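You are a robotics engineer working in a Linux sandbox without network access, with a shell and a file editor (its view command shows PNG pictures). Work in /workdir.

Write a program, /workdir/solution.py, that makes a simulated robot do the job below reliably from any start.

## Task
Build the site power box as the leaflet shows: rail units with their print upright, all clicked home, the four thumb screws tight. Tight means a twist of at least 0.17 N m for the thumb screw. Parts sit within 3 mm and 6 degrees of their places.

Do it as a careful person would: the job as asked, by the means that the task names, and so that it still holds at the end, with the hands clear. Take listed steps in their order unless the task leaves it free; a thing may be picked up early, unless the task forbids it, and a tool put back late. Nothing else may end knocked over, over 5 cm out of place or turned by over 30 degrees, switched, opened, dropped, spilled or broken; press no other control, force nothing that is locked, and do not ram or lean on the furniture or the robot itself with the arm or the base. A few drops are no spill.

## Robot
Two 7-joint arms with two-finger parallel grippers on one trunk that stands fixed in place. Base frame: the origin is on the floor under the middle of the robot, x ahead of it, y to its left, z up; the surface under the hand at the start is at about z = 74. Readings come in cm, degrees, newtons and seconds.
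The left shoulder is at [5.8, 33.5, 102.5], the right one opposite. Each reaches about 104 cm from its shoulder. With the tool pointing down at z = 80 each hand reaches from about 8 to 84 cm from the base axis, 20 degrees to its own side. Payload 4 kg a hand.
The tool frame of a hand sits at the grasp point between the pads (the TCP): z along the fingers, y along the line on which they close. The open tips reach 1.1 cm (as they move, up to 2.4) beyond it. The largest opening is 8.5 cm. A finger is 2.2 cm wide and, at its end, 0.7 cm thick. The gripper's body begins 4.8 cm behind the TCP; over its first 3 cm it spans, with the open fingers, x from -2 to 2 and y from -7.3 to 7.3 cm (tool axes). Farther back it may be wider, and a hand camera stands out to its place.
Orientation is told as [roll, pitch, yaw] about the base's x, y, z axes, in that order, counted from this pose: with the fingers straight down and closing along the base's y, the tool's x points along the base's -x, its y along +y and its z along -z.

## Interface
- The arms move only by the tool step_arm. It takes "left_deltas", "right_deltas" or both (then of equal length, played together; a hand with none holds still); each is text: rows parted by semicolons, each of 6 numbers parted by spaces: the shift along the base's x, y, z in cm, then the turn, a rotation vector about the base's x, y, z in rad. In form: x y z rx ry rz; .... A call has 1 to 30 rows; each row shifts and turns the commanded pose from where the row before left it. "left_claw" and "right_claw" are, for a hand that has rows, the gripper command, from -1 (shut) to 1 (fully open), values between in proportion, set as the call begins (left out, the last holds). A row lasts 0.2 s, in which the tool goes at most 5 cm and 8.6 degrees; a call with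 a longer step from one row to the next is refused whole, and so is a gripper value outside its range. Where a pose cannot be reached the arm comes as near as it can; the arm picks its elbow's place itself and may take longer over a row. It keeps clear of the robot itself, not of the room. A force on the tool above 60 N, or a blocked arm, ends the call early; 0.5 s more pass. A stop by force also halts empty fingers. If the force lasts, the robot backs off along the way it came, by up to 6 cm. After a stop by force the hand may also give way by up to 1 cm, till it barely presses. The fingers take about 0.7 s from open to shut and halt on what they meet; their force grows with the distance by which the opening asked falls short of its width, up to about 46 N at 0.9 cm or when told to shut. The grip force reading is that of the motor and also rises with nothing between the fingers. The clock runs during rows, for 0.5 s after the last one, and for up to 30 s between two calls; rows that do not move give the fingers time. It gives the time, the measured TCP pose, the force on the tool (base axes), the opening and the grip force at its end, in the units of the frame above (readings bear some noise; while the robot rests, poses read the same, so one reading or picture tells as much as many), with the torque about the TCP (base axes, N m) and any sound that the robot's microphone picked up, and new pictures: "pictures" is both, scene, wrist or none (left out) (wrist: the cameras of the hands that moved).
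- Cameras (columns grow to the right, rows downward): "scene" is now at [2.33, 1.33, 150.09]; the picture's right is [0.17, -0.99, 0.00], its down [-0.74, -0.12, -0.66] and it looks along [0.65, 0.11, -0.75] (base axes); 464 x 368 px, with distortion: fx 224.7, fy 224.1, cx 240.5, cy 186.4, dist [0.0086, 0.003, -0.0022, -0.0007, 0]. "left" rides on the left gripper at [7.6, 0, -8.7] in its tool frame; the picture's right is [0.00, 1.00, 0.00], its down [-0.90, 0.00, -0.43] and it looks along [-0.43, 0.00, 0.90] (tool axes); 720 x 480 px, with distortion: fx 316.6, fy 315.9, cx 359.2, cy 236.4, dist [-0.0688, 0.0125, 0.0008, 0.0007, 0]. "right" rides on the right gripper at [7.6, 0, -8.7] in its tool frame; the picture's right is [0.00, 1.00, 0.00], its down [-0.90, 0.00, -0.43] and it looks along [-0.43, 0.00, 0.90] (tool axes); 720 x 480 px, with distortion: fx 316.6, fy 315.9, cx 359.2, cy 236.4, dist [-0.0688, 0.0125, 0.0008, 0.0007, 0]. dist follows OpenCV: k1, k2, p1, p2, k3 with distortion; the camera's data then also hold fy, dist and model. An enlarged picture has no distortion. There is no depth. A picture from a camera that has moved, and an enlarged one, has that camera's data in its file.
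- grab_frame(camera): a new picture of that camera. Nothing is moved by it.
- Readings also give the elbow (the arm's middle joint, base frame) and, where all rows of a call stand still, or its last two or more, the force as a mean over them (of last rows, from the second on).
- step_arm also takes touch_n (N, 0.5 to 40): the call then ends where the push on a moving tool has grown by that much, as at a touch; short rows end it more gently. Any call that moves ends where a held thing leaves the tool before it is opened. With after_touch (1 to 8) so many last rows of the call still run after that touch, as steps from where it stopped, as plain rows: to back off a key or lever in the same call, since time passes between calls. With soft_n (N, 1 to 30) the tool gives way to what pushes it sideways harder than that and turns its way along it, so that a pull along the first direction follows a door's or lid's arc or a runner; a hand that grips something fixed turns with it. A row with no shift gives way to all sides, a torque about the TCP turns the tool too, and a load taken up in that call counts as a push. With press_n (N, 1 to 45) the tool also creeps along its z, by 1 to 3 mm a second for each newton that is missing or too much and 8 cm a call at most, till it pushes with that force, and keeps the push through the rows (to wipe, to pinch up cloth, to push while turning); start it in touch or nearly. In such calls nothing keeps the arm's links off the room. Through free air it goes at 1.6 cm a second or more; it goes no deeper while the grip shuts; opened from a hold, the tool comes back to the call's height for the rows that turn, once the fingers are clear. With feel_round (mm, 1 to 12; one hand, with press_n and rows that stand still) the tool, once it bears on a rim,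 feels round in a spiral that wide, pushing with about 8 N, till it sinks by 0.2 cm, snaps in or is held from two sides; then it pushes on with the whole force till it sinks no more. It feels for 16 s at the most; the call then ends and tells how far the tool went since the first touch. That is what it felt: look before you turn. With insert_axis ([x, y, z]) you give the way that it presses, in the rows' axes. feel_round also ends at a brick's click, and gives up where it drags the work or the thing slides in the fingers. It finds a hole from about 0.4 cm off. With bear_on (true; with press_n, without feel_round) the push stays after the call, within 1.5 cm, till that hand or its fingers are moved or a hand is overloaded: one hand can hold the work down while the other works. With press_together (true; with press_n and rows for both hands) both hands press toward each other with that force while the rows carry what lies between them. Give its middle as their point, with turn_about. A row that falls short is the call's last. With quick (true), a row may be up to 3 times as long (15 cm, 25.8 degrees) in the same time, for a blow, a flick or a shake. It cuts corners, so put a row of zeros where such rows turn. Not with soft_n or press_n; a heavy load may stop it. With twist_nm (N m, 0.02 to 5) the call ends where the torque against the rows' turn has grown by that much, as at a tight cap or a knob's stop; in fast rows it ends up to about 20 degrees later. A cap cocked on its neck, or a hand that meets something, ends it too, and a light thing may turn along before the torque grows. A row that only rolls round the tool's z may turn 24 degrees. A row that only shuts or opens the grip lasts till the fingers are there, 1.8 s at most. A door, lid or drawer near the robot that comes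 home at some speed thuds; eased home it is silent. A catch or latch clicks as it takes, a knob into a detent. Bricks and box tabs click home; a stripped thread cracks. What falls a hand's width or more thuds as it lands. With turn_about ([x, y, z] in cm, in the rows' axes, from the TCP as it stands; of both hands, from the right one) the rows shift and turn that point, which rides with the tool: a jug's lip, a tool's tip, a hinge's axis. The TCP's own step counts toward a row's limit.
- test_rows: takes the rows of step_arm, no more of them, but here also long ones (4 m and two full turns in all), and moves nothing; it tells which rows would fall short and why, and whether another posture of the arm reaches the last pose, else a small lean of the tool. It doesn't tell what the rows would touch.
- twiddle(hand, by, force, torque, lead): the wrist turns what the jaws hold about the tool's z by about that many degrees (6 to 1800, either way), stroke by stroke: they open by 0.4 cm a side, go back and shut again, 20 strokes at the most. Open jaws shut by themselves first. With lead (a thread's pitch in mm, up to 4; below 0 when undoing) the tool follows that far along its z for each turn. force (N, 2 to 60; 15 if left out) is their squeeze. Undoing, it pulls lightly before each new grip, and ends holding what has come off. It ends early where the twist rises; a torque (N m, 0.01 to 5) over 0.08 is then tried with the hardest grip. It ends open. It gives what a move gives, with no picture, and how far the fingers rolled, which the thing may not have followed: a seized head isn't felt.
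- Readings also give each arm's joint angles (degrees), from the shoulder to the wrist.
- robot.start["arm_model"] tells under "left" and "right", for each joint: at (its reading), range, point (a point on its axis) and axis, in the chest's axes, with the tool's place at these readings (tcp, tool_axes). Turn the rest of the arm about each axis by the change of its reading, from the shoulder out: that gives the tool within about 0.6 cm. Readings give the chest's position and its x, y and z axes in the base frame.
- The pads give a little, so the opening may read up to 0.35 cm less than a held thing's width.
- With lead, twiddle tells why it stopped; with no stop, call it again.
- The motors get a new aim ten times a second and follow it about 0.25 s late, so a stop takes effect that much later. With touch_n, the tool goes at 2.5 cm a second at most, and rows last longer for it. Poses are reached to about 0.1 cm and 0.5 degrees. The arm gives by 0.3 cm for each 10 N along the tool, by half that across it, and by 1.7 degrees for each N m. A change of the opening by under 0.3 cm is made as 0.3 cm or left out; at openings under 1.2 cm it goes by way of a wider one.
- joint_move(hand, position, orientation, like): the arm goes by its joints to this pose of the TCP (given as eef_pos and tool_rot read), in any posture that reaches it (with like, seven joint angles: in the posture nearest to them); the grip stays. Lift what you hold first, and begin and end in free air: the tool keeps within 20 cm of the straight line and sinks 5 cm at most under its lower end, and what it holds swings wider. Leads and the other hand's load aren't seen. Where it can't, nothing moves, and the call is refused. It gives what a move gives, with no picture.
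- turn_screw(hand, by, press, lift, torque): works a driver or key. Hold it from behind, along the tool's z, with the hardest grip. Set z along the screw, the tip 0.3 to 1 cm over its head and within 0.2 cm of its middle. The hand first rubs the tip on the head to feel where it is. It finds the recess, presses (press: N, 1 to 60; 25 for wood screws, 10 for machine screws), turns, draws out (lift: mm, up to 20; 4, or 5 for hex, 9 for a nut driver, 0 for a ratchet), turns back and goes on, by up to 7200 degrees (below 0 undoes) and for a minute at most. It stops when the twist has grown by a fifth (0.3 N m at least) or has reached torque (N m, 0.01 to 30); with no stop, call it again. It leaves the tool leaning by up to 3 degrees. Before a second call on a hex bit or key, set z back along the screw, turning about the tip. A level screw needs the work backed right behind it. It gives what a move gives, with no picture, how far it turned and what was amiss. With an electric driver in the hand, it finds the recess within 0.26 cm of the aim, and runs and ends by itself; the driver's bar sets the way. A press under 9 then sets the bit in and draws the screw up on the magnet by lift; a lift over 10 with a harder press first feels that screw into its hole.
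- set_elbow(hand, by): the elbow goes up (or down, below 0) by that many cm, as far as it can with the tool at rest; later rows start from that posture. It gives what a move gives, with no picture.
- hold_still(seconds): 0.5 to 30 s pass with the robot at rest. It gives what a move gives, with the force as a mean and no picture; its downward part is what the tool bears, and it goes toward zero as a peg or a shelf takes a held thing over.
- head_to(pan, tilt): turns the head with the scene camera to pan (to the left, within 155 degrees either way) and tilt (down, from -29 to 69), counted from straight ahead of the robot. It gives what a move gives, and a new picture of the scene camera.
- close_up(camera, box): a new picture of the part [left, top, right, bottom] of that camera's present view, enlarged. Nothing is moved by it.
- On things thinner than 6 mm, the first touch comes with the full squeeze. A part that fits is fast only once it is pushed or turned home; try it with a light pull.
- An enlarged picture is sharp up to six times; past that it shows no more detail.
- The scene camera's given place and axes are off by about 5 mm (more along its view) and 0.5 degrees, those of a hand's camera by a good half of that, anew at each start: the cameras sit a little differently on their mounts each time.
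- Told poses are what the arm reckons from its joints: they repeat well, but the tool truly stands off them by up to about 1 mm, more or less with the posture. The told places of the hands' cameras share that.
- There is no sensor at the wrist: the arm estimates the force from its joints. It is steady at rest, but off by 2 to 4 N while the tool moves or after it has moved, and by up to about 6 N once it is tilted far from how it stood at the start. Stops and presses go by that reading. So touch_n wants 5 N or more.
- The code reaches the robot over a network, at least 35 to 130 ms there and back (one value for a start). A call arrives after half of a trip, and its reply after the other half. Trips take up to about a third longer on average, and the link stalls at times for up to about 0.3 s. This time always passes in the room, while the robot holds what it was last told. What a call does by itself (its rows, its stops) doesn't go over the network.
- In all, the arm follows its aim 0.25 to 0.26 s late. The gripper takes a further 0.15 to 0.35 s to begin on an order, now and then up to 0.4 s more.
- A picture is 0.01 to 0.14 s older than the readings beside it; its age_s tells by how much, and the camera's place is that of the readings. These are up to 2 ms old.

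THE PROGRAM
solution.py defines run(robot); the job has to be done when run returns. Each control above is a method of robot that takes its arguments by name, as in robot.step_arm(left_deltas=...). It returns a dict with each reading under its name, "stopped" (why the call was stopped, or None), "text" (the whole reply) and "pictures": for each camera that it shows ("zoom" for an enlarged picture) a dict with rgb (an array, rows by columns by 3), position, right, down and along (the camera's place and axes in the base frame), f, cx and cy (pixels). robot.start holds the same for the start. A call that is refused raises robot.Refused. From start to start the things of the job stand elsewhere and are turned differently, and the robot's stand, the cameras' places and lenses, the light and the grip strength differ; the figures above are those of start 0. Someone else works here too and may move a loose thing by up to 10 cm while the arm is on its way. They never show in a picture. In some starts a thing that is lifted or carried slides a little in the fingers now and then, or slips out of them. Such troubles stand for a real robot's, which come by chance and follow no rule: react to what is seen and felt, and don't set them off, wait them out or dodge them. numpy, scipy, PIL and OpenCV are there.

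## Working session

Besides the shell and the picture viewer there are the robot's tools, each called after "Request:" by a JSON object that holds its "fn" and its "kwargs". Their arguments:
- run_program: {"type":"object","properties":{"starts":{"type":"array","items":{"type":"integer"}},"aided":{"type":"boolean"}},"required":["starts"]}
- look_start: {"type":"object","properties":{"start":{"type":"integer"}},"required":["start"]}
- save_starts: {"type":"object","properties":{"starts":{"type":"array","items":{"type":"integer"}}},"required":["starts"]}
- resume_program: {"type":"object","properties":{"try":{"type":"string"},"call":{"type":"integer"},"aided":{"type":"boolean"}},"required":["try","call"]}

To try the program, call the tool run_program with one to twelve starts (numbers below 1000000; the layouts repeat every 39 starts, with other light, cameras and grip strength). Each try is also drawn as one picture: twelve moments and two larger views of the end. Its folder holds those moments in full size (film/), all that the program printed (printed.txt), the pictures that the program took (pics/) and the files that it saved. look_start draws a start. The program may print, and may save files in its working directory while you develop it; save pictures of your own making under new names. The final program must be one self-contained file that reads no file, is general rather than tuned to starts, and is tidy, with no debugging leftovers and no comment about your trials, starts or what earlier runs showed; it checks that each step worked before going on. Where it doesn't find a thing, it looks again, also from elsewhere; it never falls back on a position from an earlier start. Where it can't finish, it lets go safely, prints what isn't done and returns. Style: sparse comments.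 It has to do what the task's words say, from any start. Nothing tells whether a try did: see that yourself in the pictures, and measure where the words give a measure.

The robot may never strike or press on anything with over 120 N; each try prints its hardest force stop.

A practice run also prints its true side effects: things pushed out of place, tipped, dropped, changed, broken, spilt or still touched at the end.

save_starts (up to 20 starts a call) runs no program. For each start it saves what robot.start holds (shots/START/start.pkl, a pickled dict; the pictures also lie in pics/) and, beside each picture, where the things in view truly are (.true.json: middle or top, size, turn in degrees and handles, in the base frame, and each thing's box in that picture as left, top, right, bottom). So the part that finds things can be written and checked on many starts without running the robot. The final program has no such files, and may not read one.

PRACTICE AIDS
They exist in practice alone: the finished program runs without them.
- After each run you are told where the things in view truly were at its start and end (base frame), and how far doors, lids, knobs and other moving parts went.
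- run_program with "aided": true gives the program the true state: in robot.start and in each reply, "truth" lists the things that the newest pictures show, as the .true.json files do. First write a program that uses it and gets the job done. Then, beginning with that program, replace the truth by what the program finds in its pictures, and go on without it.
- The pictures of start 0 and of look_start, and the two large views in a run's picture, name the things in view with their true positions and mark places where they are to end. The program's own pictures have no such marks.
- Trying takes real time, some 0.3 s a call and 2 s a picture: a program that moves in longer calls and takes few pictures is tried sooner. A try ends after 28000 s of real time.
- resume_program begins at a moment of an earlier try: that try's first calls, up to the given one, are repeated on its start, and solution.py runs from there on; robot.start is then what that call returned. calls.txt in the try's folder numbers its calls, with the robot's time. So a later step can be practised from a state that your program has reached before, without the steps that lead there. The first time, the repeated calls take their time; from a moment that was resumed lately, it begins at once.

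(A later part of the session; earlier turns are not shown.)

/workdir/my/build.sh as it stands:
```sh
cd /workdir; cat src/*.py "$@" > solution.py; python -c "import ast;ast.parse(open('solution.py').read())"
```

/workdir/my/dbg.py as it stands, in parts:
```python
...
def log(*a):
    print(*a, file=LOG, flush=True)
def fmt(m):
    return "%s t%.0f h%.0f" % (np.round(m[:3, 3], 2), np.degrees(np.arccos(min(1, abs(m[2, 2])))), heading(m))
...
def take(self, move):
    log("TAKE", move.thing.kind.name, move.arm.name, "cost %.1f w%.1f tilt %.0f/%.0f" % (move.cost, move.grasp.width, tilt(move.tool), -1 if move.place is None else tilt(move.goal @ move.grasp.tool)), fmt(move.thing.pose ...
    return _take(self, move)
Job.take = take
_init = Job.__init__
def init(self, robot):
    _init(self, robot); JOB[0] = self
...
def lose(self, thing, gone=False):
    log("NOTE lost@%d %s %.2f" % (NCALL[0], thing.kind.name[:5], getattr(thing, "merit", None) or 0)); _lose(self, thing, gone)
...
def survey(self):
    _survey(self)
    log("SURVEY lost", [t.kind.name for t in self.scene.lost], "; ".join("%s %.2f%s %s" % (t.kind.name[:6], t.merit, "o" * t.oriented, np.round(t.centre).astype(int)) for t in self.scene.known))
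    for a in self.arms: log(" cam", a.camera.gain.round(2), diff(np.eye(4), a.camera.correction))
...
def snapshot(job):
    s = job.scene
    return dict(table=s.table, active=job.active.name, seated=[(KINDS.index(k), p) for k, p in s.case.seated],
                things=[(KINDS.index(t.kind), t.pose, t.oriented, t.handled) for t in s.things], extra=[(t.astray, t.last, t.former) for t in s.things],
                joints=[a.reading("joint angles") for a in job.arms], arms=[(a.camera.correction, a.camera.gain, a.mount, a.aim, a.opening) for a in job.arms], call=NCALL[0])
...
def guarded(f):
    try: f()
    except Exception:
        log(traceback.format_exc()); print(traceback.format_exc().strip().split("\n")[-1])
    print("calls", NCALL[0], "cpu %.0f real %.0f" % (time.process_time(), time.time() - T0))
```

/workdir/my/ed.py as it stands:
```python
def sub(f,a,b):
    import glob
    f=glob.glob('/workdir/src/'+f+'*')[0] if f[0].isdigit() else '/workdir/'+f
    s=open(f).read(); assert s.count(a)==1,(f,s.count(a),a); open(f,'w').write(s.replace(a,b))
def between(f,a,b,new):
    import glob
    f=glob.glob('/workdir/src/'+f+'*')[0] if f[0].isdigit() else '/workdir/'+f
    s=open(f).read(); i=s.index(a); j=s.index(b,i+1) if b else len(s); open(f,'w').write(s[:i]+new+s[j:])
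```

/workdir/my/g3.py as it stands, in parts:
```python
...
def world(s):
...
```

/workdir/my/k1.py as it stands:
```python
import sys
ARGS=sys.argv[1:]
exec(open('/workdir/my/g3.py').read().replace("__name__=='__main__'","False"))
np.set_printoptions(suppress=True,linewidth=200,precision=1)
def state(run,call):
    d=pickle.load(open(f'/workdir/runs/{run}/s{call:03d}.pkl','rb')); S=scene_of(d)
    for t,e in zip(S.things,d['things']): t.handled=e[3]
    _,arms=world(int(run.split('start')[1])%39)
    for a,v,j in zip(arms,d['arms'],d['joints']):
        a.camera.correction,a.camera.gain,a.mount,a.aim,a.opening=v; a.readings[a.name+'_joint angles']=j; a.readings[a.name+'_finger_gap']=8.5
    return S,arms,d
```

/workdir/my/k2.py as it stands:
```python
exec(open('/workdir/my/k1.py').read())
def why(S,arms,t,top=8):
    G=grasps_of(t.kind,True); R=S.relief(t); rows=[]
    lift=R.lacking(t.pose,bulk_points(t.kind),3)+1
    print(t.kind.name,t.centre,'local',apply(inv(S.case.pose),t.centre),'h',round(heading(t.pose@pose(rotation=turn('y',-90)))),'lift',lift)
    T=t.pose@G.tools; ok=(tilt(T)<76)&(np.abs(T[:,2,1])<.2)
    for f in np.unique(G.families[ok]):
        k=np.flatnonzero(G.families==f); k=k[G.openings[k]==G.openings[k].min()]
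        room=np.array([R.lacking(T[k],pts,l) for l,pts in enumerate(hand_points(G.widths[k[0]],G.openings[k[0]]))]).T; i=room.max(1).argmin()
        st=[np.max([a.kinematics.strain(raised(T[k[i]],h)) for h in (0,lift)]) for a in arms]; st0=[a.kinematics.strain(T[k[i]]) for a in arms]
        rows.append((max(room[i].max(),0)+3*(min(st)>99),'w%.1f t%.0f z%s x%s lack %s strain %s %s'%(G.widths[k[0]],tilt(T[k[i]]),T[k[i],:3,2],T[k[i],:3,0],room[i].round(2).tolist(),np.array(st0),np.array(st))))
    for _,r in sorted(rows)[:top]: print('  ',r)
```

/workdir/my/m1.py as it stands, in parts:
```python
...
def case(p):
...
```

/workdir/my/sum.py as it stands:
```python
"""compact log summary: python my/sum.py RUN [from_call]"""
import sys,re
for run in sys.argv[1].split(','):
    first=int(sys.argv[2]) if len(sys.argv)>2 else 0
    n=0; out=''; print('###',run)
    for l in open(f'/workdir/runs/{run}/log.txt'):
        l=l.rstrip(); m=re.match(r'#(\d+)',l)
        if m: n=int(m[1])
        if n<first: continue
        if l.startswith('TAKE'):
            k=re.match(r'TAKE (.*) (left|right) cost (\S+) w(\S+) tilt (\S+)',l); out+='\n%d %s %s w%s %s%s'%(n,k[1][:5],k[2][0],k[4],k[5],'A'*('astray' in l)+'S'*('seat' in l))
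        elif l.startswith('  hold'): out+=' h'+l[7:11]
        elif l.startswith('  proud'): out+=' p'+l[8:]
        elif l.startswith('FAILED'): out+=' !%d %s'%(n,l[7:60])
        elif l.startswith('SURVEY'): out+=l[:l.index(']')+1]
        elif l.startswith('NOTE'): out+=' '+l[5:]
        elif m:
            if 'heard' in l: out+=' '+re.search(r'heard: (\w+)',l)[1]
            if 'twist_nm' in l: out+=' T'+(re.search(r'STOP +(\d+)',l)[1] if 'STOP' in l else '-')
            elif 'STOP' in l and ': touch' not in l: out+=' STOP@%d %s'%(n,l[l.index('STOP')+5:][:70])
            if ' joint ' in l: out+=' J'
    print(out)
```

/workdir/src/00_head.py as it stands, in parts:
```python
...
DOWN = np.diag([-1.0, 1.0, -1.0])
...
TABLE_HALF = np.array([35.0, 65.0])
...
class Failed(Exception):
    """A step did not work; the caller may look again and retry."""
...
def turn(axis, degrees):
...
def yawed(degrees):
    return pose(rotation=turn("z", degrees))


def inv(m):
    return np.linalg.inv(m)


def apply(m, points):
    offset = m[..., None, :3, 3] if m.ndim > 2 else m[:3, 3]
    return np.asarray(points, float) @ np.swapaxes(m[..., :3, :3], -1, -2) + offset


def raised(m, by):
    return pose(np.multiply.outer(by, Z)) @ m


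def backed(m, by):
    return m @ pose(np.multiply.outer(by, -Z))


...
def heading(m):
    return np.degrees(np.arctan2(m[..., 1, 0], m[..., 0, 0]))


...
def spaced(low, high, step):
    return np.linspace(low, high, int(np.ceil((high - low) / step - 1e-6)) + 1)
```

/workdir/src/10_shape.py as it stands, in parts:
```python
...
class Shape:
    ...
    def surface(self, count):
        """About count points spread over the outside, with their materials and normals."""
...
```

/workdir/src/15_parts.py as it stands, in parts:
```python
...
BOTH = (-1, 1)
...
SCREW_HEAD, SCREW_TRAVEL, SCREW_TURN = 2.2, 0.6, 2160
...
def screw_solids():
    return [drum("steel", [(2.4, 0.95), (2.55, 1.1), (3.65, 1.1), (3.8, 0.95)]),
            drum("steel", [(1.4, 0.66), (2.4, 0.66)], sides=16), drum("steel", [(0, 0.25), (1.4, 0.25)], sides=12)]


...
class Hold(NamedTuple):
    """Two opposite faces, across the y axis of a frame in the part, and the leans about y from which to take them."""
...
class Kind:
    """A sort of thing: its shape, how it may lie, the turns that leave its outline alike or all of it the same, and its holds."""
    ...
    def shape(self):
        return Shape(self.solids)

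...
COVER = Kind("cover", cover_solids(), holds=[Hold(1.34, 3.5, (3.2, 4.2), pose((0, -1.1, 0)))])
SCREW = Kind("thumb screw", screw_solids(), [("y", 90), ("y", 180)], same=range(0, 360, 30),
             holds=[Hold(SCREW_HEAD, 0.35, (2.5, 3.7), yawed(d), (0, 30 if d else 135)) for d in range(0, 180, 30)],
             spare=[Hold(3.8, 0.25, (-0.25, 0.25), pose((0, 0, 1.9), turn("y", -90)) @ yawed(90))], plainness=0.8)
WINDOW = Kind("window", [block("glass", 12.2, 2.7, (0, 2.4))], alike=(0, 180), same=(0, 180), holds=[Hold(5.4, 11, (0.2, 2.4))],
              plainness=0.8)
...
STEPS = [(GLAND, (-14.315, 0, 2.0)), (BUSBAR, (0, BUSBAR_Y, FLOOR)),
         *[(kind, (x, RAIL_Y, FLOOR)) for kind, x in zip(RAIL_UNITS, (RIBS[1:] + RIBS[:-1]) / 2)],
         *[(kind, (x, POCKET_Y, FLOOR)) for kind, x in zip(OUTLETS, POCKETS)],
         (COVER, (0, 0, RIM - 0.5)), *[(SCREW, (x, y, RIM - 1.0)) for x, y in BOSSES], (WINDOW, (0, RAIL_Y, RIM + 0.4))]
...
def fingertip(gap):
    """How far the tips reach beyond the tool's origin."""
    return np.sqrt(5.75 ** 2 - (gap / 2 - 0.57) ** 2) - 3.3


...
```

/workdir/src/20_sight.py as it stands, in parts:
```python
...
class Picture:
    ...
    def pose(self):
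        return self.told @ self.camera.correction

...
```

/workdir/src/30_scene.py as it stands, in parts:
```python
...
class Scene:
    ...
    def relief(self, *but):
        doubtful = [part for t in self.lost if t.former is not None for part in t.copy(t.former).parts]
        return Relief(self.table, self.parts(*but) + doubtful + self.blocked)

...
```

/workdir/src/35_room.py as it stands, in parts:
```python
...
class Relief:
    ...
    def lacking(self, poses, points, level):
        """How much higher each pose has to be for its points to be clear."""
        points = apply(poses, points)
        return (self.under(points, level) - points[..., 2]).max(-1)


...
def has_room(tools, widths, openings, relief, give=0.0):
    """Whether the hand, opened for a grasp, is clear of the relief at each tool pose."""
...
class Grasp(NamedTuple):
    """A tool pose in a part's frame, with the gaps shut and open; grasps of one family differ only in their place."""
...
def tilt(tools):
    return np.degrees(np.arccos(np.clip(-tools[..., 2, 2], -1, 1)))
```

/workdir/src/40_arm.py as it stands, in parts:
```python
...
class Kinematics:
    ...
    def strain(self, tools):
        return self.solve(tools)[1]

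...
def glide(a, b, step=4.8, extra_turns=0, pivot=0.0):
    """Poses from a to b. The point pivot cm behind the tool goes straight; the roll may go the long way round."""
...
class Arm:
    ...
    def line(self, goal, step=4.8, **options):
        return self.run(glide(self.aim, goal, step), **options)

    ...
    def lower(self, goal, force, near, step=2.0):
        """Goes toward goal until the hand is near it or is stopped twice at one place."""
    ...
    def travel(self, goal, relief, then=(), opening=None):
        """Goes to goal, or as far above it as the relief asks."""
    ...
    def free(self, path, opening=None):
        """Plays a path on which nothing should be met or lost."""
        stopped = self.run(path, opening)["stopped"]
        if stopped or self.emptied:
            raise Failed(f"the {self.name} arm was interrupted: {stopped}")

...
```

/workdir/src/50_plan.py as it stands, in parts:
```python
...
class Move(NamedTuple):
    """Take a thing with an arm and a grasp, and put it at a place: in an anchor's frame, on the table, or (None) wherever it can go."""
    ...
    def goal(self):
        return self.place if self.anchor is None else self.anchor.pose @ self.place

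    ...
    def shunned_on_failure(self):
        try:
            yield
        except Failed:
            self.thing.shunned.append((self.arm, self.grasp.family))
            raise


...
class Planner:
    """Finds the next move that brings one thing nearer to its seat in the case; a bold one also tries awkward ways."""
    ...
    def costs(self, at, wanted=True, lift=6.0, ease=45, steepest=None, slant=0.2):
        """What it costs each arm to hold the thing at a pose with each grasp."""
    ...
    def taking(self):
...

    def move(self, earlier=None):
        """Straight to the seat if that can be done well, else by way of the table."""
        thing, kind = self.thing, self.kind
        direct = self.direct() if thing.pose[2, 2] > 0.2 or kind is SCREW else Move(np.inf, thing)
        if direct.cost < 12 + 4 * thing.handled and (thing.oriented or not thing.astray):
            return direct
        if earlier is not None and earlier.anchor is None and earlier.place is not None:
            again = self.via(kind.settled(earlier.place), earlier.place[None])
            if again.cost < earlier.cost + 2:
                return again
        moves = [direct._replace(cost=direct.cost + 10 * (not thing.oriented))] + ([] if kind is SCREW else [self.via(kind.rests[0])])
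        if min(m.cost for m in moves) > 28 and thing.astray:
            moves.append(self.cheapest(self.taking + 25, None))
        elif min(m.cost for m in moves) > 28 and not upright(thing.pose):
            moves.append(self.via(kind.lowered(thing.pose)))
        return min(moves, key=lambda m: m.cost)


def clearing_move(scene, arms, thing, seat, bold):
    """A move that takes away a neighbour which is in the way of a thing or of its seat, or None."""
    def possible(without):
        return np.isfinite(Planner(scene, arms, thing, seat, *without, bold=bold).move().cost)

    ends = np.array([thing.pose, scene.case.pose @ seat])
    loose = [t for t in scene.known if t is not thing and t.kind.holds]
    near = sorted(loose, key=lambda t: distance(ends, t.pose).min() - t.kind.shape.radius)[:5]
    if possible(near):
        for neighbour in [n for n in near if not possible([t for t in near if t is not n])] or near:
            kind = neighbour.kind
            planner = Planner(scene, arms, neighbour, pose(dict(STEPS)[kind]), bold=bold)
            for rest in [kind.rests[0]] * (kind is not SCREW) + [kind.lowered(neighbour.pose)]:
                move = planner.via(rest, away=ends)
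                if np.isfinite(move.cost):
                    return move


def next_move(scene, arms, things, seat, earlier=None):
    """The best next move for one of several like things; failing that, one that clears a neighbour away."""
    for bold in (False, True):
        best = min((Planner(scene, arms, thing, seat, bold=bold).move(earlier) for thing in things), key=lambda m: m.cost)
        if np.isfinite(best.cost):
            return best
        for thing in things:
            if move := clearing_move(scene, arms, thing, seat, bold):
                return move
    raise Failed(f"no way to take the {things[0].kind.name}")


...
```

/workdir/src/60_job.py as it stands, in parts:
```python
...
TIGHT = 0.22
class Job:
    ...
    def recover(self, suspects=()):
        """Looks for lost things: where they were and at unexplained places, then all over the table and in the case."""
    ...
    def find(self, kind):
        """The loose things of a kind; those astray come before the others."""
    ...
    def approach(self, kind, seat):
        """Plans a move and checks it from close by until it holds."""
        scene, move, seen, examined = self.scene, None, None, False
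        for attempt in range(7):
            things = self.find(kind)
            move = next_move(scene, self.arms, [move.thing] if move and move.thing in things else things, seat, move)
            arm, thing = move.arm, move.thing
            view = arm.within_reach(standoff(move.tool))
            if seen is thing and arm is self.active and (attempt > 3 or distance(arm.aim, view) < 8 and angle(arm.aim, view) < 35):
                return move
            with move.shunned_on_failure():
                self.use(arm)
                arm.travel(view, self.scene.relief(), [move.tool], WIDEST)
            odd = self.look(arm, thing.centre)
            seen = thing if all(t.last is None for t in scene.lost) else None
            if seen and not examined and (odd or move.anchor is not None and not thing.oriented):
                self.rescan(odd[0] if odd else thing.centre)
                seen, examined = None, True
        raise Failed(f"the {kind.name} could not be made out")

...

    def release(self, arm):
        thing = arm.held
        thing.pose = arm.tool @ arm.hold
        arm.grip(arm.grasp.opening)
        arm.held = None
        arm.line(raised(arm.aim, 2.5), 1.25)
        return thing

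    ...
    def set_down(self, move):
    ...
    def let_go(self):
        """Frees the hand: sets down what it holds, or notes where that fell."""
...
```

```bash
cd /workdir; cat > /tmp/e.py <<'E'
from ed import *
between('15','SCREW = Kind(','WINDOW = Kind(','''LENGTHWISE = pose((0, 0, 1.9), turn("y", -90)) @ yawed(90)
SCREW = Kind("thumb screw", screw_solids(), [("y", 90), ("y", 180)], same=range(0, 360, 30), plainness=0.8,
             holds=[Hold(SCREW_HEAD, 0.35, (2.5, 3.7), yawed(d), (0, 30 if d else 135)) for d in range(0, 180, 30)],
             spare=[Hold(3.8, 0.25, (-0.25, 0.25), LENGTHWISE),
                    *[Hold(4.0, 0.4, (-0.25, 0.25), LENGTHWISE @ yawed(d * k) @ pose((0.35 * k, -0.13, 0)), cost=d / 10)
                      for d in (15, 30) for k in BOTH]])
''')
sub('50','''    def move(self, earlier=None):
''','''    def drag(self):
        """Slides the thing under the shut fingertips to the nearest spot at which it can be taken."""
        thing, yaws = self.thing, heading(self.scene.case.pose) + np.arange(0, 360, 30)
        corners = apply(thing.pose, self.kind.shape.corners)
        top = corners[corners[:, 2] > corners[:, 2].max() - 0.05].mean(0)
        tools = backed(pose(top, (turn("z", yaws)[:, None] @ turn("y", spaced(-30, 30, 7.5)) @ DOWN).reshape(-1, 3, 3)), fingertip(0))
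        tools = raised(tools, 1.1 * np.abs(tools[:, 2, 0]))
        for length in (3, 6, 10, 15):
            moves = []
            for direction in turn("z", yaws) @ X:
                way = pose(np.outer(spaced(0, length, 1.0), direction))
                on_table = np.all(np.abs((top + length * direction)[:2] - self.scene.table) < TABLE_HALF - 6)
                if on_table and self.relief.lacking(way[1:] @ thing.pose, self.kind.shape.surface(250)[0], 0).max() < 0.3:
                    paths, there = way[:, None] @ tools, way[-1] @ thing.pose
                    clear = has_room(paths.reshape(-1, 4, 4), 0.0, 0.0, self.relief).reshape(len(way), -1).all(0)
                    efforts = np.where(clear, [arm.kinematics.strain(paths).max(0) + tilt(tools) / 10 for arm in self.arms], np.inf)
                    arm, k = np.unravel_index(efforts.argmin(), efforts.shape)
                    if np.isfinite(efforts[arm, k]):
                        touch = Grasp(inv(thing.pose) @ tools[k], 0.0, 0.0, 0.0, -1)
                        moves.append(Move(efforts[arm, k] + self.costs(there).min(), thing, self.arms[arm], touch, there))
            if moves and np.isfinite((best := min(moves, key=lambda m: m.cost)).cost):
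                return best
        return Move(np.inf, thing)

    def move(self, earlier=None):
''')
sub('50','''        if earlier is not None and earlier.anchor is None and earlier.place is not None:
''','''        if earlier is not None and earlier.anchor is None and earlier.place is not None and earlier.grasp.width:
''')
sub('50','''failing that, one that clears a neighbour away."""''','''failing that, one that clears a neighbour away or drags a thing free."""''')
sub('50','''                return move
    raise Failed(f"no way''','''                return move
    best = min((Planner(scene, arms, thing, seat).drag() for thing in things), key=lambda m: m.cost)
    if np.isfinite(best.cost):
        return best
    raise Failed(f"no way''')
sub('60','''    def release(self, arm):
''','''    def drag(self, move):
        arm, thing, tool = move.arm, move.thing, move.tool
        shift = move.goal @ inv(thing.pose)
        arm.travel(tool, self.scene.relief(), [shift @ tool], 0.0)
        arm.lower(raised(tool, -0.6), 7, 0)
        if abs(arm.tool[2, 3] - tool[2, 3]) < 0.4:
            pressing = raised(arm.aim, -0.25)
            arm.run([pressing] + glide(pressing, shift @ pressing, 0.6))
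            thing.pose = move.goal
        arm.line(raised(arm.aim, 2.5), 0.6)
        thing.handled += 1
        self.scene.lose(thing)

    def release(self, arm):
''')
sub('60','''        with move.shunned_on_failure():
            self.take(move)
''','''        if not move.grasp.width:
            self.drag(move)
            return False
        with move.shunned_on_failure():
            self.take(move)
''')
sub('my/dbg.py','''_init = Job.__init__
''','''_drag = Job.drag
def drag(self, move):
    log("NOTE DRAG", move.thing.kind.name, move.arm.name, "t%.0f" % tilt(move.tool), fmt(move.thing.pose), "->", fmt(move.goal)); _drag(self, move)
Job.drag = drag
_init = Job.__init__
''')
E
PYTHONPATH=/workdir/my python /tmp/e.py
cat > /tmp/k.py <<'E'
exec(open('/workdir/my/k1.py').read())
for run,call in (('023_start56',555),):
    S,arms,d=state(run,call); kind,place=STEPS[len(S.case.seated)]
    for t in S.known:
        if t.kind is kind:
            seat=raised(pose(place),.6*(kind is SCREW)); t0=time.time()
            try: m=next_move(S,arms,[t],seat); print(run,t.centre,m.thing.kind.name,m.cost,(m.grasp.width,tilt(m.tool),m.goal[:3,3]),time.time()-t0)
            except Failed as e: print(e)
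            t0=time.time(); m=Planner(S,arms,t,seat).drag(); print('  drag',m.cost,m.grasp and (tilt(m.tool),m.goal[:3,3]-t.pose[:3,3]),time.time()-t0)
S,arms=world(31); t=min(S.known,key=lambda t:np.linalg.norm(t.centre-(79,18,75)))
t0=time.time(); m=next_move(S,arms,[t],pose(STEPS[6][1])); print('  drag',m.cost,m.grasp and (m.grasp.width,tilt(m.tool),m.goal[:3,3]-t.pose[:3,3]),time.time()-t0)
E
python /tmp/k.py
```

```text
023_start56 [77.5 19.7 75.1] thumb screw 8.854420723673435 (4.0, np.float64(7.500000000000012), array([68.1, 20.6, 75.1])) 8.559066772460938
  drag 1.8019129583861002 (np.float64(7.500000000000012), array([-2.6,  1.5,  0. ])) 0.610255241394043
023_start56 [78.4 -9.8 75.1] thumb screw 9.27305430185194 (4.0, np.float64(14.999999999999996), array([ 79. , -14.5,  75.1])) 4.05359411239624
  drag 4.4491109208208695 (np.float64(14.999999999999996), array([ 2.6, -1.5,  0. ])) 0.3753969669342041
023_start56 [53.3 11.7 75.1] thumb screw 6.136666536870838 (3.8, np.float64(0.0), array([51.1, 13.5, 75.1])) 4.478489875793457
  drag 0.08000000000000002 (np.float64(0.0), array([-3.,  0.,  0.])) 0.27356839179992676
  drag 1.7442400141770804 (0.0, np.float64(14.999999999999996), array([1.5, 2.6, 0. ])) 16.535252332687378
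```

```bash
cd /workdir
cat > my/e5.py <<'E'
def run(robot):
    def f():
        job = Job(robot); job.survey(); S = job.scene
        pickle.dump(snapshot(job), open("survey.pkl", "wb"))
        for t in [t for t in S.known if t.kind.holds]:
            seat = raised(pose(dict(STEPS)[t.kind]), .6 * (t.kind is SCREW))
            big = [o for o in S.known if o is not t and o.kind.holds]
            for k in range(4):
                try:
                    if S.lost: job.recover()
                    if t.pose is None: log("NOTE STILL LOST"); break
                    if np.isfinite(Planner(S, job.arms, t, seat, *big).taking.min()):
                        if k: log("NOTE FREE", t.kind.name, fmt(t.pose))
                        break
                    log("NOTE TIGHT", t.kind.name, fmt(t.pose))
                    job.find = lambda kind: [t] if t.pose is not None else Job.find(job, kind)
                    m = job.approach(t.kind, seat)
                    if m.anchor is not None: log("NOTE direct"); break
                    if not m.grasp.width: job.drag(m)
                    else: job.take(m); job.set_down(m)
                except Failed as e:
                    log("FAILED", e); job.let_go()
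        print("lost", [t.kind.name for t in S.lost])
    guarded(f)
E
bash my/build.sh my/dbg.py my/e5.py
```

```text
(no output)
```

Request:
{"fn": "run_program", "kwargs": {"starts": [109,95,98,82,104,106,108,110]}}

```text
start 109: the program ran to its end; ended at 178 s after 60 calls; force stops 0; side effects: none; picture: runs/024_start109/film.png
truly, at the start (base frame, cm): power box case middle [65.0, 10.0, 76.7], turned -90.0 degrees; copper busbar middle [43.5, 15.2, 75.4], turned 78.0 degrees; cable gland middle [42.7, 44.2, 75.7], turned 6.0 degrees; power box cover middle [69.3, 46.6, 76.2], turned 67.0 degrees; main switch middle [80.3, 4.7, 75.8], turned -163.0 degrees; earth leakage trip middle [80.8, -29.6, 75.8], turned -161.0 degrees; surge arrester middle [70.5, -41.9, 74.9], turned -144.0 degrees; supply lamp middle [58.4, -29.8, 74.9], turned 81.0 degrees; circuit breaker middle [79.4, 17.5, 74.9], turned 150.0 degrees; circuit breaker middle [59.4, -38.4, 74.9], turned -8.0 degrees; circuit breaker middle [48.5, -28.1, 74.9], turned -7.0 degrees; neutral block middle [69.3, -27.9, 74.9], turned 20.0 degrees; earth block middle [64.0, -14.7, 74.9], turned -1.0 degrees; yellow site outlet middle [49.4, -8.2, 76.6], turned 157.0 degrees; blue site outlet middle [44.5, -18.2, 76.6], turned 8.0 degrees; blue site outlet middle [76.9, -17.3, 76.6], turned -112.0 degrees
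truly, at the end (base frame, cm): power box case middle [65.0, 10.0, 76.7], turned -90.0 degrees; copper busbar middle [43.5, 15.2, 75.4], turned 78.0 degrees; cable gland middle [42.7, 44.2, 75.7], turned 6.0 degrees; power box cover middle [69.3, 46.6, 76.2], turned 67.0 degrees; main switch middle [80.3, 4.7, 75.8], turned -163.0 degrees; earth leakage trip middle [80.8, -29.6, 75.8], turned -161.0 degrees; surge arrester middle [70.5, -41.9, 74.9], turned -144.0 degrees; supply lamp middle [58.4, -29.8, 74.9], turned 81.0 degrees; circuit breaker middle [81.0, 20.1, 74.9], turned 150.0 degrees; circuit breaker middle [59.4, -38.4, 74.9], turned -8.0 degrees; circuit breaker middle [48.5, -28.1, 74.9], turned -7.0 degrees; neutral block middle [69.3, -27.9, 74.9], turned 20.0 degrees; earth block middle [64.0, -14.7, 74.9], turned -1.0 degrees; yellow site outlet middle [49.4, -8.2, 76.6], turned 157.0 degrees; blue site outlet middle [44.5, -18.2, 76.6], turned 8.0 degrees; blue site outlet middle [76.9, -17.3, 76.6], turned -112.0 degrees
lost []
calls 60 cpu 139 real 553

start 95: the program ran to its end; ended at 294 s after 116 calls; force stops 0; side effects: none; picture: runs/024_start95/film.png
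truly, at the start (base frame, cm): power box case middle [65.0, 0.0, 76.7], turned -90.0 degrees; copper busbar middle [44.5, 1.5, 75.4], turned -100.0 degrees; cable gland middle [62.6, 19.0, 75.7], turned 83.0 degrees; power box cover middle [82.1, 35.7, 76.2], turned -9.0 degrees; main switch middle [71.7, -22.3, 77.4], turned -94.0 degrees; earth leakage trip middle [72.0, -28.0, 77.4], turned -90.0 degrees; surge arrester middle [66.7, -36.0, 74.9], turned -7.0 degrees; supply lamp middle [81.8, -27.5, 74.9], turned -11.0 degrees; circuit breaker middle [45.8, -51.4, 74.9], turned -65.0 degrees; circuit breaker middle [46.0, -28.0, 74.9], turned 37.0 degrees; circuit breaker middle [77.9, -42.7, 74.9], turned -134.0 degrees; neutral block middle [64.0, -51.5, 74.9], turned 18.0 degrees; earth block middle [60.8, -20.7, 74.9], turned -59.0 degrees; yellow site outlet middle [49.1, -15.0, 76.6], turned -60.0 degrees; blue site outlet middle [54.9, -46.7, 76.6], turned -96.0 degrees; blue site outlet middle [45.6, -40.0, 76.6], turned -176.0 degrees
truly, at the end (base frame, cm): power box case middle [65.0, 0.0, 76.7], turned -90.0 degrees; copper busbar middle [44.5, 1.5, 75.4], turned -100.0 degrees; cable gland middle [62.6, 19.0, 75.7], turned 83.0 degrees; power box cover middle [82.1, 35.7, 76.2], turned -9.0 degrees; main switch middle [71.7, -22.3, 77.4], turned -94.0 degrees; earth leakage trip middle [72.0, -28.0, 77.4], turned -90.0 degrees; surge arrester middle [66.7, -36.0, 74.9], turned -7.0 degrees; supply lamp middle [81.8, -27.5, 74.9], turned -11.0 degrees; circuit breaker middle [45.8, -51.4, 74.9], turned -65.0 degrees; circuit breaker middle [46.0, -28.0, 74.9], turned 37.0 degrees; circuit breaker middle [77.9, -42.7, 74.9], turned -134.0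 degrees; neutral block middle [64.0, -51.5, 74.9], turned 18.0 degrees; earth block middle [60.8, -20.7, 74.9], turned -59.0 degrees; yellow site outlet middle [49.1, -15.0, 76.6], turned -60.0 degrees; blue site outlet middle [54.9, -46.7, 76.6], turned -96.0 degrees; blue site outlet middle [45.6, -40.0, 76.6], turned -176.0 degrees
lost []
calls 116 cpu 161 real 646

start 98: the program ran to its end; ended at 44 s after 26 calls; force stops 0; side effects: none; picture: runs/024_start98/film.png
truly, at the start (base frame, cm): power box case middle [65.7, 11.1, 76.7], turned -88.0 degrees; copper busbar middle [40.9, -14.5, 75.4], turned -91.0 degrees; cable gland middle [48.9, 35.0, 75.7], turned -4.0 degrees; power box cover middle [72.1, 47.7, 76.2], turned 91.0 degrees; main switch middle [64.0, -10.9, 75.8], turned 141.0 degrees; earth leakage trip middle [75.6, -10.8, 75.8], turned -75.0 degrees; surge arrester middle [52.3, -42.0, 74.9], turned -134.0 degrees; supply lamp middle [77.3, -35.5, 74.9], turned 161.0 degrees; circuit breaker middle [79.1, -28.1, 74.9], turned -122.0 degrees; circuit breaker middle [42.2, -30.3, 74.9], turned 145.0 degrees; circuit breaker middle [80.7, 3.4, 74.9], turned 172.0 degrees; neutral block middle [64.4, -34.3, 74.9], turned -95.0 degrees; earth block middle [65.0, -22.8, 74.9], turned -28.0 degrees; yellow site outlet middle [46.8, -10.6, 77.9], turned -102.0 degrees; blue site outlet middle [48.6, -19.7, 76.6], turned 155.0 degrees; blue site outlet middle [51.1, -29.5, 76.6], turned 59.0 degrees
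truly, at the end (base frame, cm): power box case middle [65.7, 11.1, 76.7], turned -88.0 degrees; copper busbar middle [40.9, -14.5, 75.4], turned -91.0 degrees; cable gland middle [48.9, 35.0, 75.7], turned -4.0 degrees; power box cover middle [72.1, 47.7, 76.2], turned 91.0 degrees; main switch middle [64.0, -10.9, 75.8], turned 141.0 degrees; earth leakage trip middle [75.6, -10.8, 75.8], turned -75.0 degrees; surge arrester middle [52.3, -42.0, 74.9], turned -134.0 degrees; supply lamp middle [77.3, -35.5, 74.9], turned 161.0 degrees; circuit breaker middle [79.1, -28.1, 74.9], turned -122.0 degrees; circuit breaker middle [42.2, -30.3, 74.9], turned 145.0 degrees; circuit breaker middle [80.7, 3.4, 74.9], turned 172.0 degrees; neutral block middle [64.4, -34.3, 74.9], turned -95.0 degrees; earth block middle [65.0, -22.8, 74.9], turned -28.0 degrees; yellow site outlet middle [46.8, -10.6, 77.9], turned -102.0 degrees; blue site outlet middle [48.6, -19.7, 76.6], turned 155.0 degrees; blue site outlet middle [51.1, -29.5, 76.6], turned 59.0 degrees
lost []
calls 26 cpu 105 real 427

start 82: the program ran to its end; ended at 92 s after 38 calls; force stops 0; side effects: none; picture: runs/024_start82/film.png
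truly, at the start (base frame, cm): power box case middle [65.0, 15.0, 76.7], turned -90.0 degrees; copper busbar middle [45.0, 15.0, 75.4], turned -90.0 degrees; cable gland middle [82.0, 12.9, 75.7], turned -11.0 degrees; power box cover middle [67.1, 54.5, 76.2], turned -101.0 degrees; main switch middle [70.5, -9.8, 75.8], turned 29.0 degrees; earth leakage trip middle [84.8, -14.4, 75.8], turned 2.0 degrees; surge arrester middle [71.9, -22.1, 74.9], turned 102.0 degrees; supply lamp middle [69.7, -32.0, 74.9], turned 19.0 degrees; circuit breaker middle [42.7, -10.5, 74.9], turned 2.0 degrees; circuit breaker middle [79.6, -1.9, 74.9], turned 172.0 degrees; circuit breaker middle [47.1, -0.1, 74.9], turned 73.0 degrees; neutral block middle [49.0, -15.3, 74.9], turned 168.0 degrees; earth block middle [56.6, -25.5, 74.9], turned 73.0 degrees; yellow site outlet middle [59.1, -13.7, 76.6], turned -125.0 degrees; blue site outlet middle [44.5, -36.9, 76.6], turned 89.0 degrees; blue site outlet middle [46.9, -26.6, 76.6], turned -21.0 degrees
truly, at the end (base frame, cm): power box case middle [65.0, 15.0, 76.7], turned -90.0 degrees; copper busbar middle [45.0, 15.0, 75.4], turned -90.0 degrees; cable gland middle [77.5, 34.4, 75.7], turned -60.0 degrees; power box cover middle [67.1, 54.5, 76.2], turned -101.0 degrees; main switch middle [70.5, -9.8, 75.8], turned 29.0 degrees; earth leakage trip middle [84.8, -14.4, 75.8], turned 2.0 degrees; surge arrester middle [71.9, -22.1, 74.9], turned 102.0 degrees; supply lamp middle [69.7, -32.0, 74.9], turned 19.0 degrees; circuit breaker middle [42.7, -10.5, 74.9], turned 2.0 degrees; circuit breaker middle [79.6, -1.9, 74.9], turned 172.0 degrees; circuit breaker middle [47.1, -0.1, 74.9], turned 73.0 degrees;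 neutral block middle [49.0, -15.3, 74.9], turned 168.0 degrees; earth block middle [56.6, -25.5, 74.9], turned 73.0 degrees; yellow site outlet middle [59.1, -13.7, 76.6], turned -125.0 degrees; blue site outlet middle [44.5, -36.9, 76.6], turned 89.0 degrees; blue site outlet middle [46.9, -26.6, 76.6], turned -21.0 degrees
lost []
calls 38 cpu 132 real 499

start 104: the program ran to its end; ended at 51 s after 29 calls; force stops 0; side effects: none; picture: runs/024_start104/film.png
truly, at the start (base frame, cm): power box case middle [54.5, 5.4, 76.7], turned -89.0 degrees; copper busbar middle [33.1, 11.4, 75.4], turned -76.0 degrees; cable gland middle [39.2, 20.3, 75.7], turned -1.0 degrees; power box cover middle [65.3, 48.1, 76.2], turned -171.0 degrees; main switch middle [65.5, -17.4, 77.4], turned -82.0 degrees; earth leakage trip middle [62.0, -23.0, 77.4], turned -90.0 degrees; surge arrester middle [53.4, -43.2, 74.9], turned 11.0 degrees; supply lamp middle [64.6, -30.0, 74.9], turned 17.0 degrees; circuit breaker middle [70.0, -2.3, 74.9], turned 145.0 degrees; circuit breaker middle [35.9, -1.3, 74.9], turned 10.0 degrees; circuit breaker middle [45.0, -30.8, 74.9], turned -71.0 degrees; neutral block middle [68.8, -40.1, 74.9], turned -96.0 degrees; earth block middle [71.2, -30.8, 74.9], turned -163.0 degrees; yellow site outlet middle [51.8, -15.2, 76.6], turned -99.0 degrees; blue site outlet middle [33.3, -28.8, 76.6], turned -85.0 degrees; blue site outlet middle [42.7, -44.1, 76.6], turned -119.0 degrees
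truly, at the end (base frame, cm): power box case middle [54.5, 5.4, 76.7], turned -89.0 degrees; copper busbar middle [33.1, 11.4, 75.4], turned -76.0 degrees; cable gland middle [39.2, 20.3, 75.7], turned -1.0 degrees; power box cover middle [65.3, 48.1, 76.2], turned -171.0 degrees; main switch middle [65.5, -17.4, 77.4], turned -82.0 degrees; earth leakage trip middle [62.0, -23.0, 77.4], turned -90.0 degrees; surge arrester middle [53.4, -43.2, 74.9], turned 11.0 degrees; supply lamp middle [64.6, -30.0, 74.9], turned 17.0 degrees; circuit breaker middle [70.0, -2.3, 74.9], turned 145.0 degrees; circuit breaker middle [35.9, -1.3, 74.9], turned 10.0 degrees; circuit breaker middle [45.0, -30.8, 74.9], turned -71.0 degrees; neutral block middle [68.8, -40.1, 74.9], turned -96.0 degrees; earth block middle [71.2, -30.8, 74.9], turned -163.0 degrees; yellow site outlet middle [51.8, -15.2, 76.6], turned -99.0 degrees; blue site outlet middle [33.3, -28.8, 76.6], turned -85.0 degrees; blue site outlet middle [42.7, -44.1, 76.6], turned -119.0 degrees
lost []
calls 29 cpu 113 real 457

start 106: the program ran to its end; ended at 57 s after 31 calls; force stops 0; side effects: none; picture: runs/024_start106/film.png
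truly, at the start (base frame, cm): power box case middle [49.7, 17.0, 76.7], turned -90.0 degrees; copper busbar middle [31.1, 11.9, 75.4], turned -81.0 degrees; cable gland middle [30.4, 30.3, 75.7], turned 101.0 degrees; power box cover middle [65.8, 54.7, 76.2], turned 166.0 degrees; main switch middle [65.4, 0.5, 75.8], turned -42.0 degrees; earth leakage trip middle [31.7, -3.7, 75.8], turned -81.0 degrees; surge arrester middle [64.8, -12.8, 74.9], turned -80.0 degrees; supply lamp middle [64.5, -24.3, 74.9], turned 129.0 degrees; circuit breaker middle [48.6, -1.8, 77.4], turned -64.0 degrees; circuit breaker middle [43.4, -12.0, 74.9], turned 90.0 degrees; circuit breaker middle [77.7, -12.3, 74.9], turned 171.0 degrees; neutral block middle [52.3, -22.3, 74.9], turned -161.0 degrees; earth block middle [38.4, -24.2, 74.9], turned 3.0 degrees; yellow site outlet middle [51.9, -35.3, 76.6], turned 67.0 degrees; blue site outlet middle [29.7, -33.4, 76.6], turned 178.0 degrees; blue site outlet middle [30.2, -21.9, 76.6], turned 109.0 degrees
truly, at the end (base frame, cm): power box case middle [49.7, 17.0, 76.7], turned -90.0 degrees; copper busbar middle [31.1, 11.9, 75.4], turned -81.0 degrees; cable gland middle [30.4, 30.3, 75.7], turned 101.0 degrees; power box cover middle [65.8, 54.7, 76.2], turned 166.0 degrees; main switch middle [65.4, 0.5, 75.8], turned -42.0 degrees; earth leakage trip middle [31.7, -3.7, 75.8], turned -81.0 degrees; surge arrester middle [64.8, -12.8, 74.9], turned -80.0 degrees; supply lamp middle [64.5, -24.3, 74.9], turned 129.0 degrees; circuit breaker middle [48.6, -1.8, 77.4], turned -64.0 degrees; circuit breaker middle [43.4, -12.0, 74.9], turned 90.0 degrees; circuit breaker middle [77.7, -12.3, 74.9], turned 171.0 degrees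; neutral block middle [52.3, -22.3, 74.9], turned -161.0 degrees; earth block middle [38.4, -24.2, 74.9], turned 3.0 degrees; yellow site outlet middle [51.9, -35.3, 76.6], turned 67.0 degrees; blue site outlet middle [29.7, -33.4, 76.6], turned 178.0 degrees; blue site outlet middle [30.2, -21.9, 76.6], turned 109.0 degrees
lost []
calls 31 cpu 107 real 439

start 108: the program ran to its end; ended at 50 s after 28 calls; force stops 0; side effects: none; picture: runs/024_start108/film.png
truly, at the start (base frame, cm): power box case middle [63.4, -2.6, 76.7], turned -90.0 degrees; copper busbar middle [44.6, -10.3, 75.4], turned -95.0 degrees; cable gland middle [43.6, 2.8, 75.7], turned -65.0 degrees; power box cover middle [77.7, 34.1, 76.2], turned -14.0 degrees; main switch middle [79.9, -35.8, 75.8], turned -96.0 degrees; earth leakage trip middle [79.0, -15.7, 75.8], turned 162.0 degrees; surge arrester middle [86.5, -40.6, 74.9], turned 25.0 degrees; supply lamp middle [71.2, -26.6, 74.9], turned -43.0 degrees; circuit breaker middle [60.3, -27.5, 74.9], turned 166.0 degrees; circuit breaker middle [74.3, -56.3, 74.9], turned 39.0 degrees; circuit breaker middle [41.2, -47.2, 74.9], turned 148.0 degrees; neutral block middle [59.5, -41.0, 74.9], turned 104.0 degrees; earth block middle [50.5, -52.9, 74.9], turned -161.0 degrees; yellow site outlet middle [49.2, -28.9, 76.6], turned 87.0 degrees; blue site outlet middle [59.4, -55.7, 76.6], turned -78.0 degrees; blue site outlet middle [74.3, -47.6, 76.6], turned -63.0 degrees
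truly, at the end (base frame, cm): power box case middle [63.4, -2.6, 76.7], turned -90.0 degrees; copper busbar middle [44.6, -10.3, 75.4], turned -95.0 degrees; cable gland middle [43.6, 2.8, 75.7], turned -65.0 degrees; power box cover middle [77.7, 34.1, 76.2], turned -14.0 degrees; main switch middle [79.9, -35.8, 75.8], turned -96.0 degrees; earth leakage trip middle [79.0, -15.7, 75.8], turned 162.0 degrees; surge arrester middle [86.5, -40.6, 74.9], turned 25.0 degrees; supply lamp middle [71.2, -26.6, 74.9], turned -43.0 degrees; circuit breaker middle [60.3, -27.5, 74.9], turned 166.0 degrees; circuit breaker middle [74.3, -56.3, 74.9], turned 39.0 degrees; circuit breaker middle [41.2, -47.2, 74.9], turned 148.0 degrees; neutral block middle [59.5, -41.0, 74.9], turned 104.0 degrees; earth block middle [50.5, -52.9, 74.9], turned -161.0 degrees; yellow site outlet middle [49.2, -28.9, 76.6], turned 87.0 degrees; blue site outlet middle [59.4, -55.7, 76.6], turned -78.0 degrees; blue site outlet middle [74.3, -47.6, 76.6], turned -63.0 degrees
lost []
calls 28 cpu 106 real 437

start 110: the program ran to its end; ended at 119 s after 51 calls; force stops 0; side effects: none; picture: runs/024_start110/film.png
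truly, at the start (base frame, cm): power box case middle [61.0, 16.6, 76.7], turned -81.0 degrees; copper busbar middle [38.1, 24.2, 75.4], turned -108.0 degrees; cable gland middle [33.4, 36.5, 75.7], turned -63.0 degrees; power box cover middle [60.3, 55.0, 76.2], turned 80.0 degrees; main switch middle [59.6, -35.4, 75.8], turned 179.0 degrees; earth leakage trip middle [60.8, -8.9, 75.8], turned -2.0 degrees; surge arrester middle [68.3, -23.7, 77.0], turned -15.0 degrees; supply lamp middle [30.0, -21.6, 74.9], turned -173.0 degrees; circuit breaker middle [48.9, -4.0, 77.4], turned -115.0 degrees; circuit breaker middle [70.8, -8.5, 74.9], turned 15.0 degrees; circuit breaker middle [53.4, -36.1, 74.9], turned 11.0 degrees; neutral block middle [52.0, -24.8, 74.9], turned 43.0 degrees; earth block middle [33.1, -32.9, 74.9], turned 5.0 degrees; yellow site outlet middle [30.9, 1.5, 76.6], turned -121.0 degrees; blue site outlet middle [42.9, -18.9, 76.6], turned 103.0 degrees; blue site outlet middle [44.1, -35.6, 76.6], turned 7.0 degrees
truly, at the end (base frame, cm): power box case middle [61.0, 16.6, 76.7], turned -81.0 degrees; copper busbar middle [38.1, 24.2, 75.4], turned -108.0 degrees; cable gland middle [33.4, 36.5, 75.7], turned -63.0 degrees; power box cover middle [60.3, 55.0, 76.2], turned 80.0 degrees; main switch middle [59.6, -35.4, 75.8], turned 179.0 degrees; earth leakage trip middle [60.8, -8.9, 75.8], turned -2.0 degrees; surge arrester middle [68.3, -23.7, 77.0], turned -15.0 degrees; supply lamp middle [30.0, -21.6, 74.9], turned -173.0 degrees; circuit breaker middle [48.9, -4.0, 77.4], turned -115.0 degrees; circuit breaker middle [70.8, -8.5, 74.9], turned 15.0 degrees; circuit breaker middle [53.4, -36.1, 74.9], turned 11.0 degrees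; neutral block middle [52.0, -24.8, 74.9], turned 43.0 degrees; earth block middle [33.1, -32.9, 74.9], turned 5.0 degrees; yellow site outlet middle [30.9, 1.5, 76.6], turned -121.0 degrees; blue site outlet middle [42.9, -18.9, 76.6], turned 103.0 degrees; blue site outlet middle [44.1, -35.6, 76.6], turned 7.0 degrees
lost []
calls 51 cpu 110 real 475
```

```bash
cd /workdir; for s in 109 95 98 82 104 106 108 110; do python my/sum.py 024_start$s | cut -c1-700; done
```

```text
### 024_start109
SURVEY lost [] TIGHT circuit breaker [82.35 15.83 74.9 ] t90 h-94 DRAG circuit breaker left t15 [82.33 15.82 74.9 ] t90 h-94 -> [83.82 18.42 74.9 ] t90 h-94 lost@33 circu 0.97 back@35 circu 0.94 FREE circuit breaker [83.93 18.36 74.9 ] t90 h-94 TIGHT thumb screw [54.01  0.11 75.1 ] t90 h-139
37 thumb r w4.0 45/45 h0.94 FREE thumb screw [47.39  5.62 75.1 ] t90 h-138 TIGHT thumb screw [76.95 -8.95 75.1 ] t90 h-169
49 thumb r w4.0 23/23 h0.91 FREE thumb screw [ 57.04 -11.18  75.1 ] t90 h-110
### 024_start95
 J search@49 circu:0.89[ 46 -51  75]SURVEY lost [] TIGHT thumb screw [77.6 21.7 75.1] t90 h-99
51 thumb l w4.0 8/8 h0.82 FREE thumb screw [71.24 20.81 75.1 ] t90 h111 TIGHT thumb screw [79.21 -8.17 75.1 ] t90 h-121
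64 thumb r w4.0 15/15 STOP@68  1 : the held thing left the tool; the commanded pose is now the measu lost@70 thumb 0.94 !70 the fingers did not close on the thumb screw search@72 thumb:0.71[78 -9 75] TIGHT thumb screw [79.02 -7.41 75.1 ] t90 h-108
73 thumb r w4.0 15/15 lost@79 thumb 0.77 !79 the fingers did not close on the thumb screw search@84 thumb:0.66[79 -8 75] TIGHT thumb screw [79.04 -6.38 75.1 ] t90 h-102
86 thumb r w3.8 15/15 lost@92 thumb 0.76 !92 the fingers did not close on the thumb screw search@94 thumb:0.58[79 -8 75] TIGHT thumb screw [79.69 -5.96 75.1 ] t90 h-109
95 thumb r w4.0 23/23 lost@101 thumb 0.84 !101 the fingers did not close on the thumb screw search@103 thumb:0.59[79 -7 75] TIGHT thumb screw [53.18 13.53 75.1 ] t90 h-93
105 thumb l w3.8 0/0 h0.97 FREE thumb screw [50.73 13.72 75.1 ] t90 h-124
### 024_start98
SURVEY lost []
### 024_start82
SURVEY lost [] TIGHT cable gland [82.1  12.94 74.  ] t0 h169
27 cable l w3.8 23/23 h0.97 FREE cable gland [77.48 34.46 74.  ] t0 h120 TIGHT thumb screw [55.01 16.38 75.1 ] t90 h98 !38 no way to take the thumb screw TIGHT thumb screw [55.01 16.38 75.1 ] t90 h98 !38 no way to take the thumb screw TIGHT thumb screw [55.01 16.38 75.1 ] t90 h98 !38 no way to take the thumb screw TIGHT thumb screw [55.01 16.38 75.1 ] t90 h98 !38 no way to take the thumb screw
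### 024_start104
SURVEY lost []
### 024_start106
 JSURVEY lost []
### 024_start108
 JSURVEY lost []
### 024_start110
 J search@51 suppl:0.68[ 30 -22  75]SURVEY lost []
```

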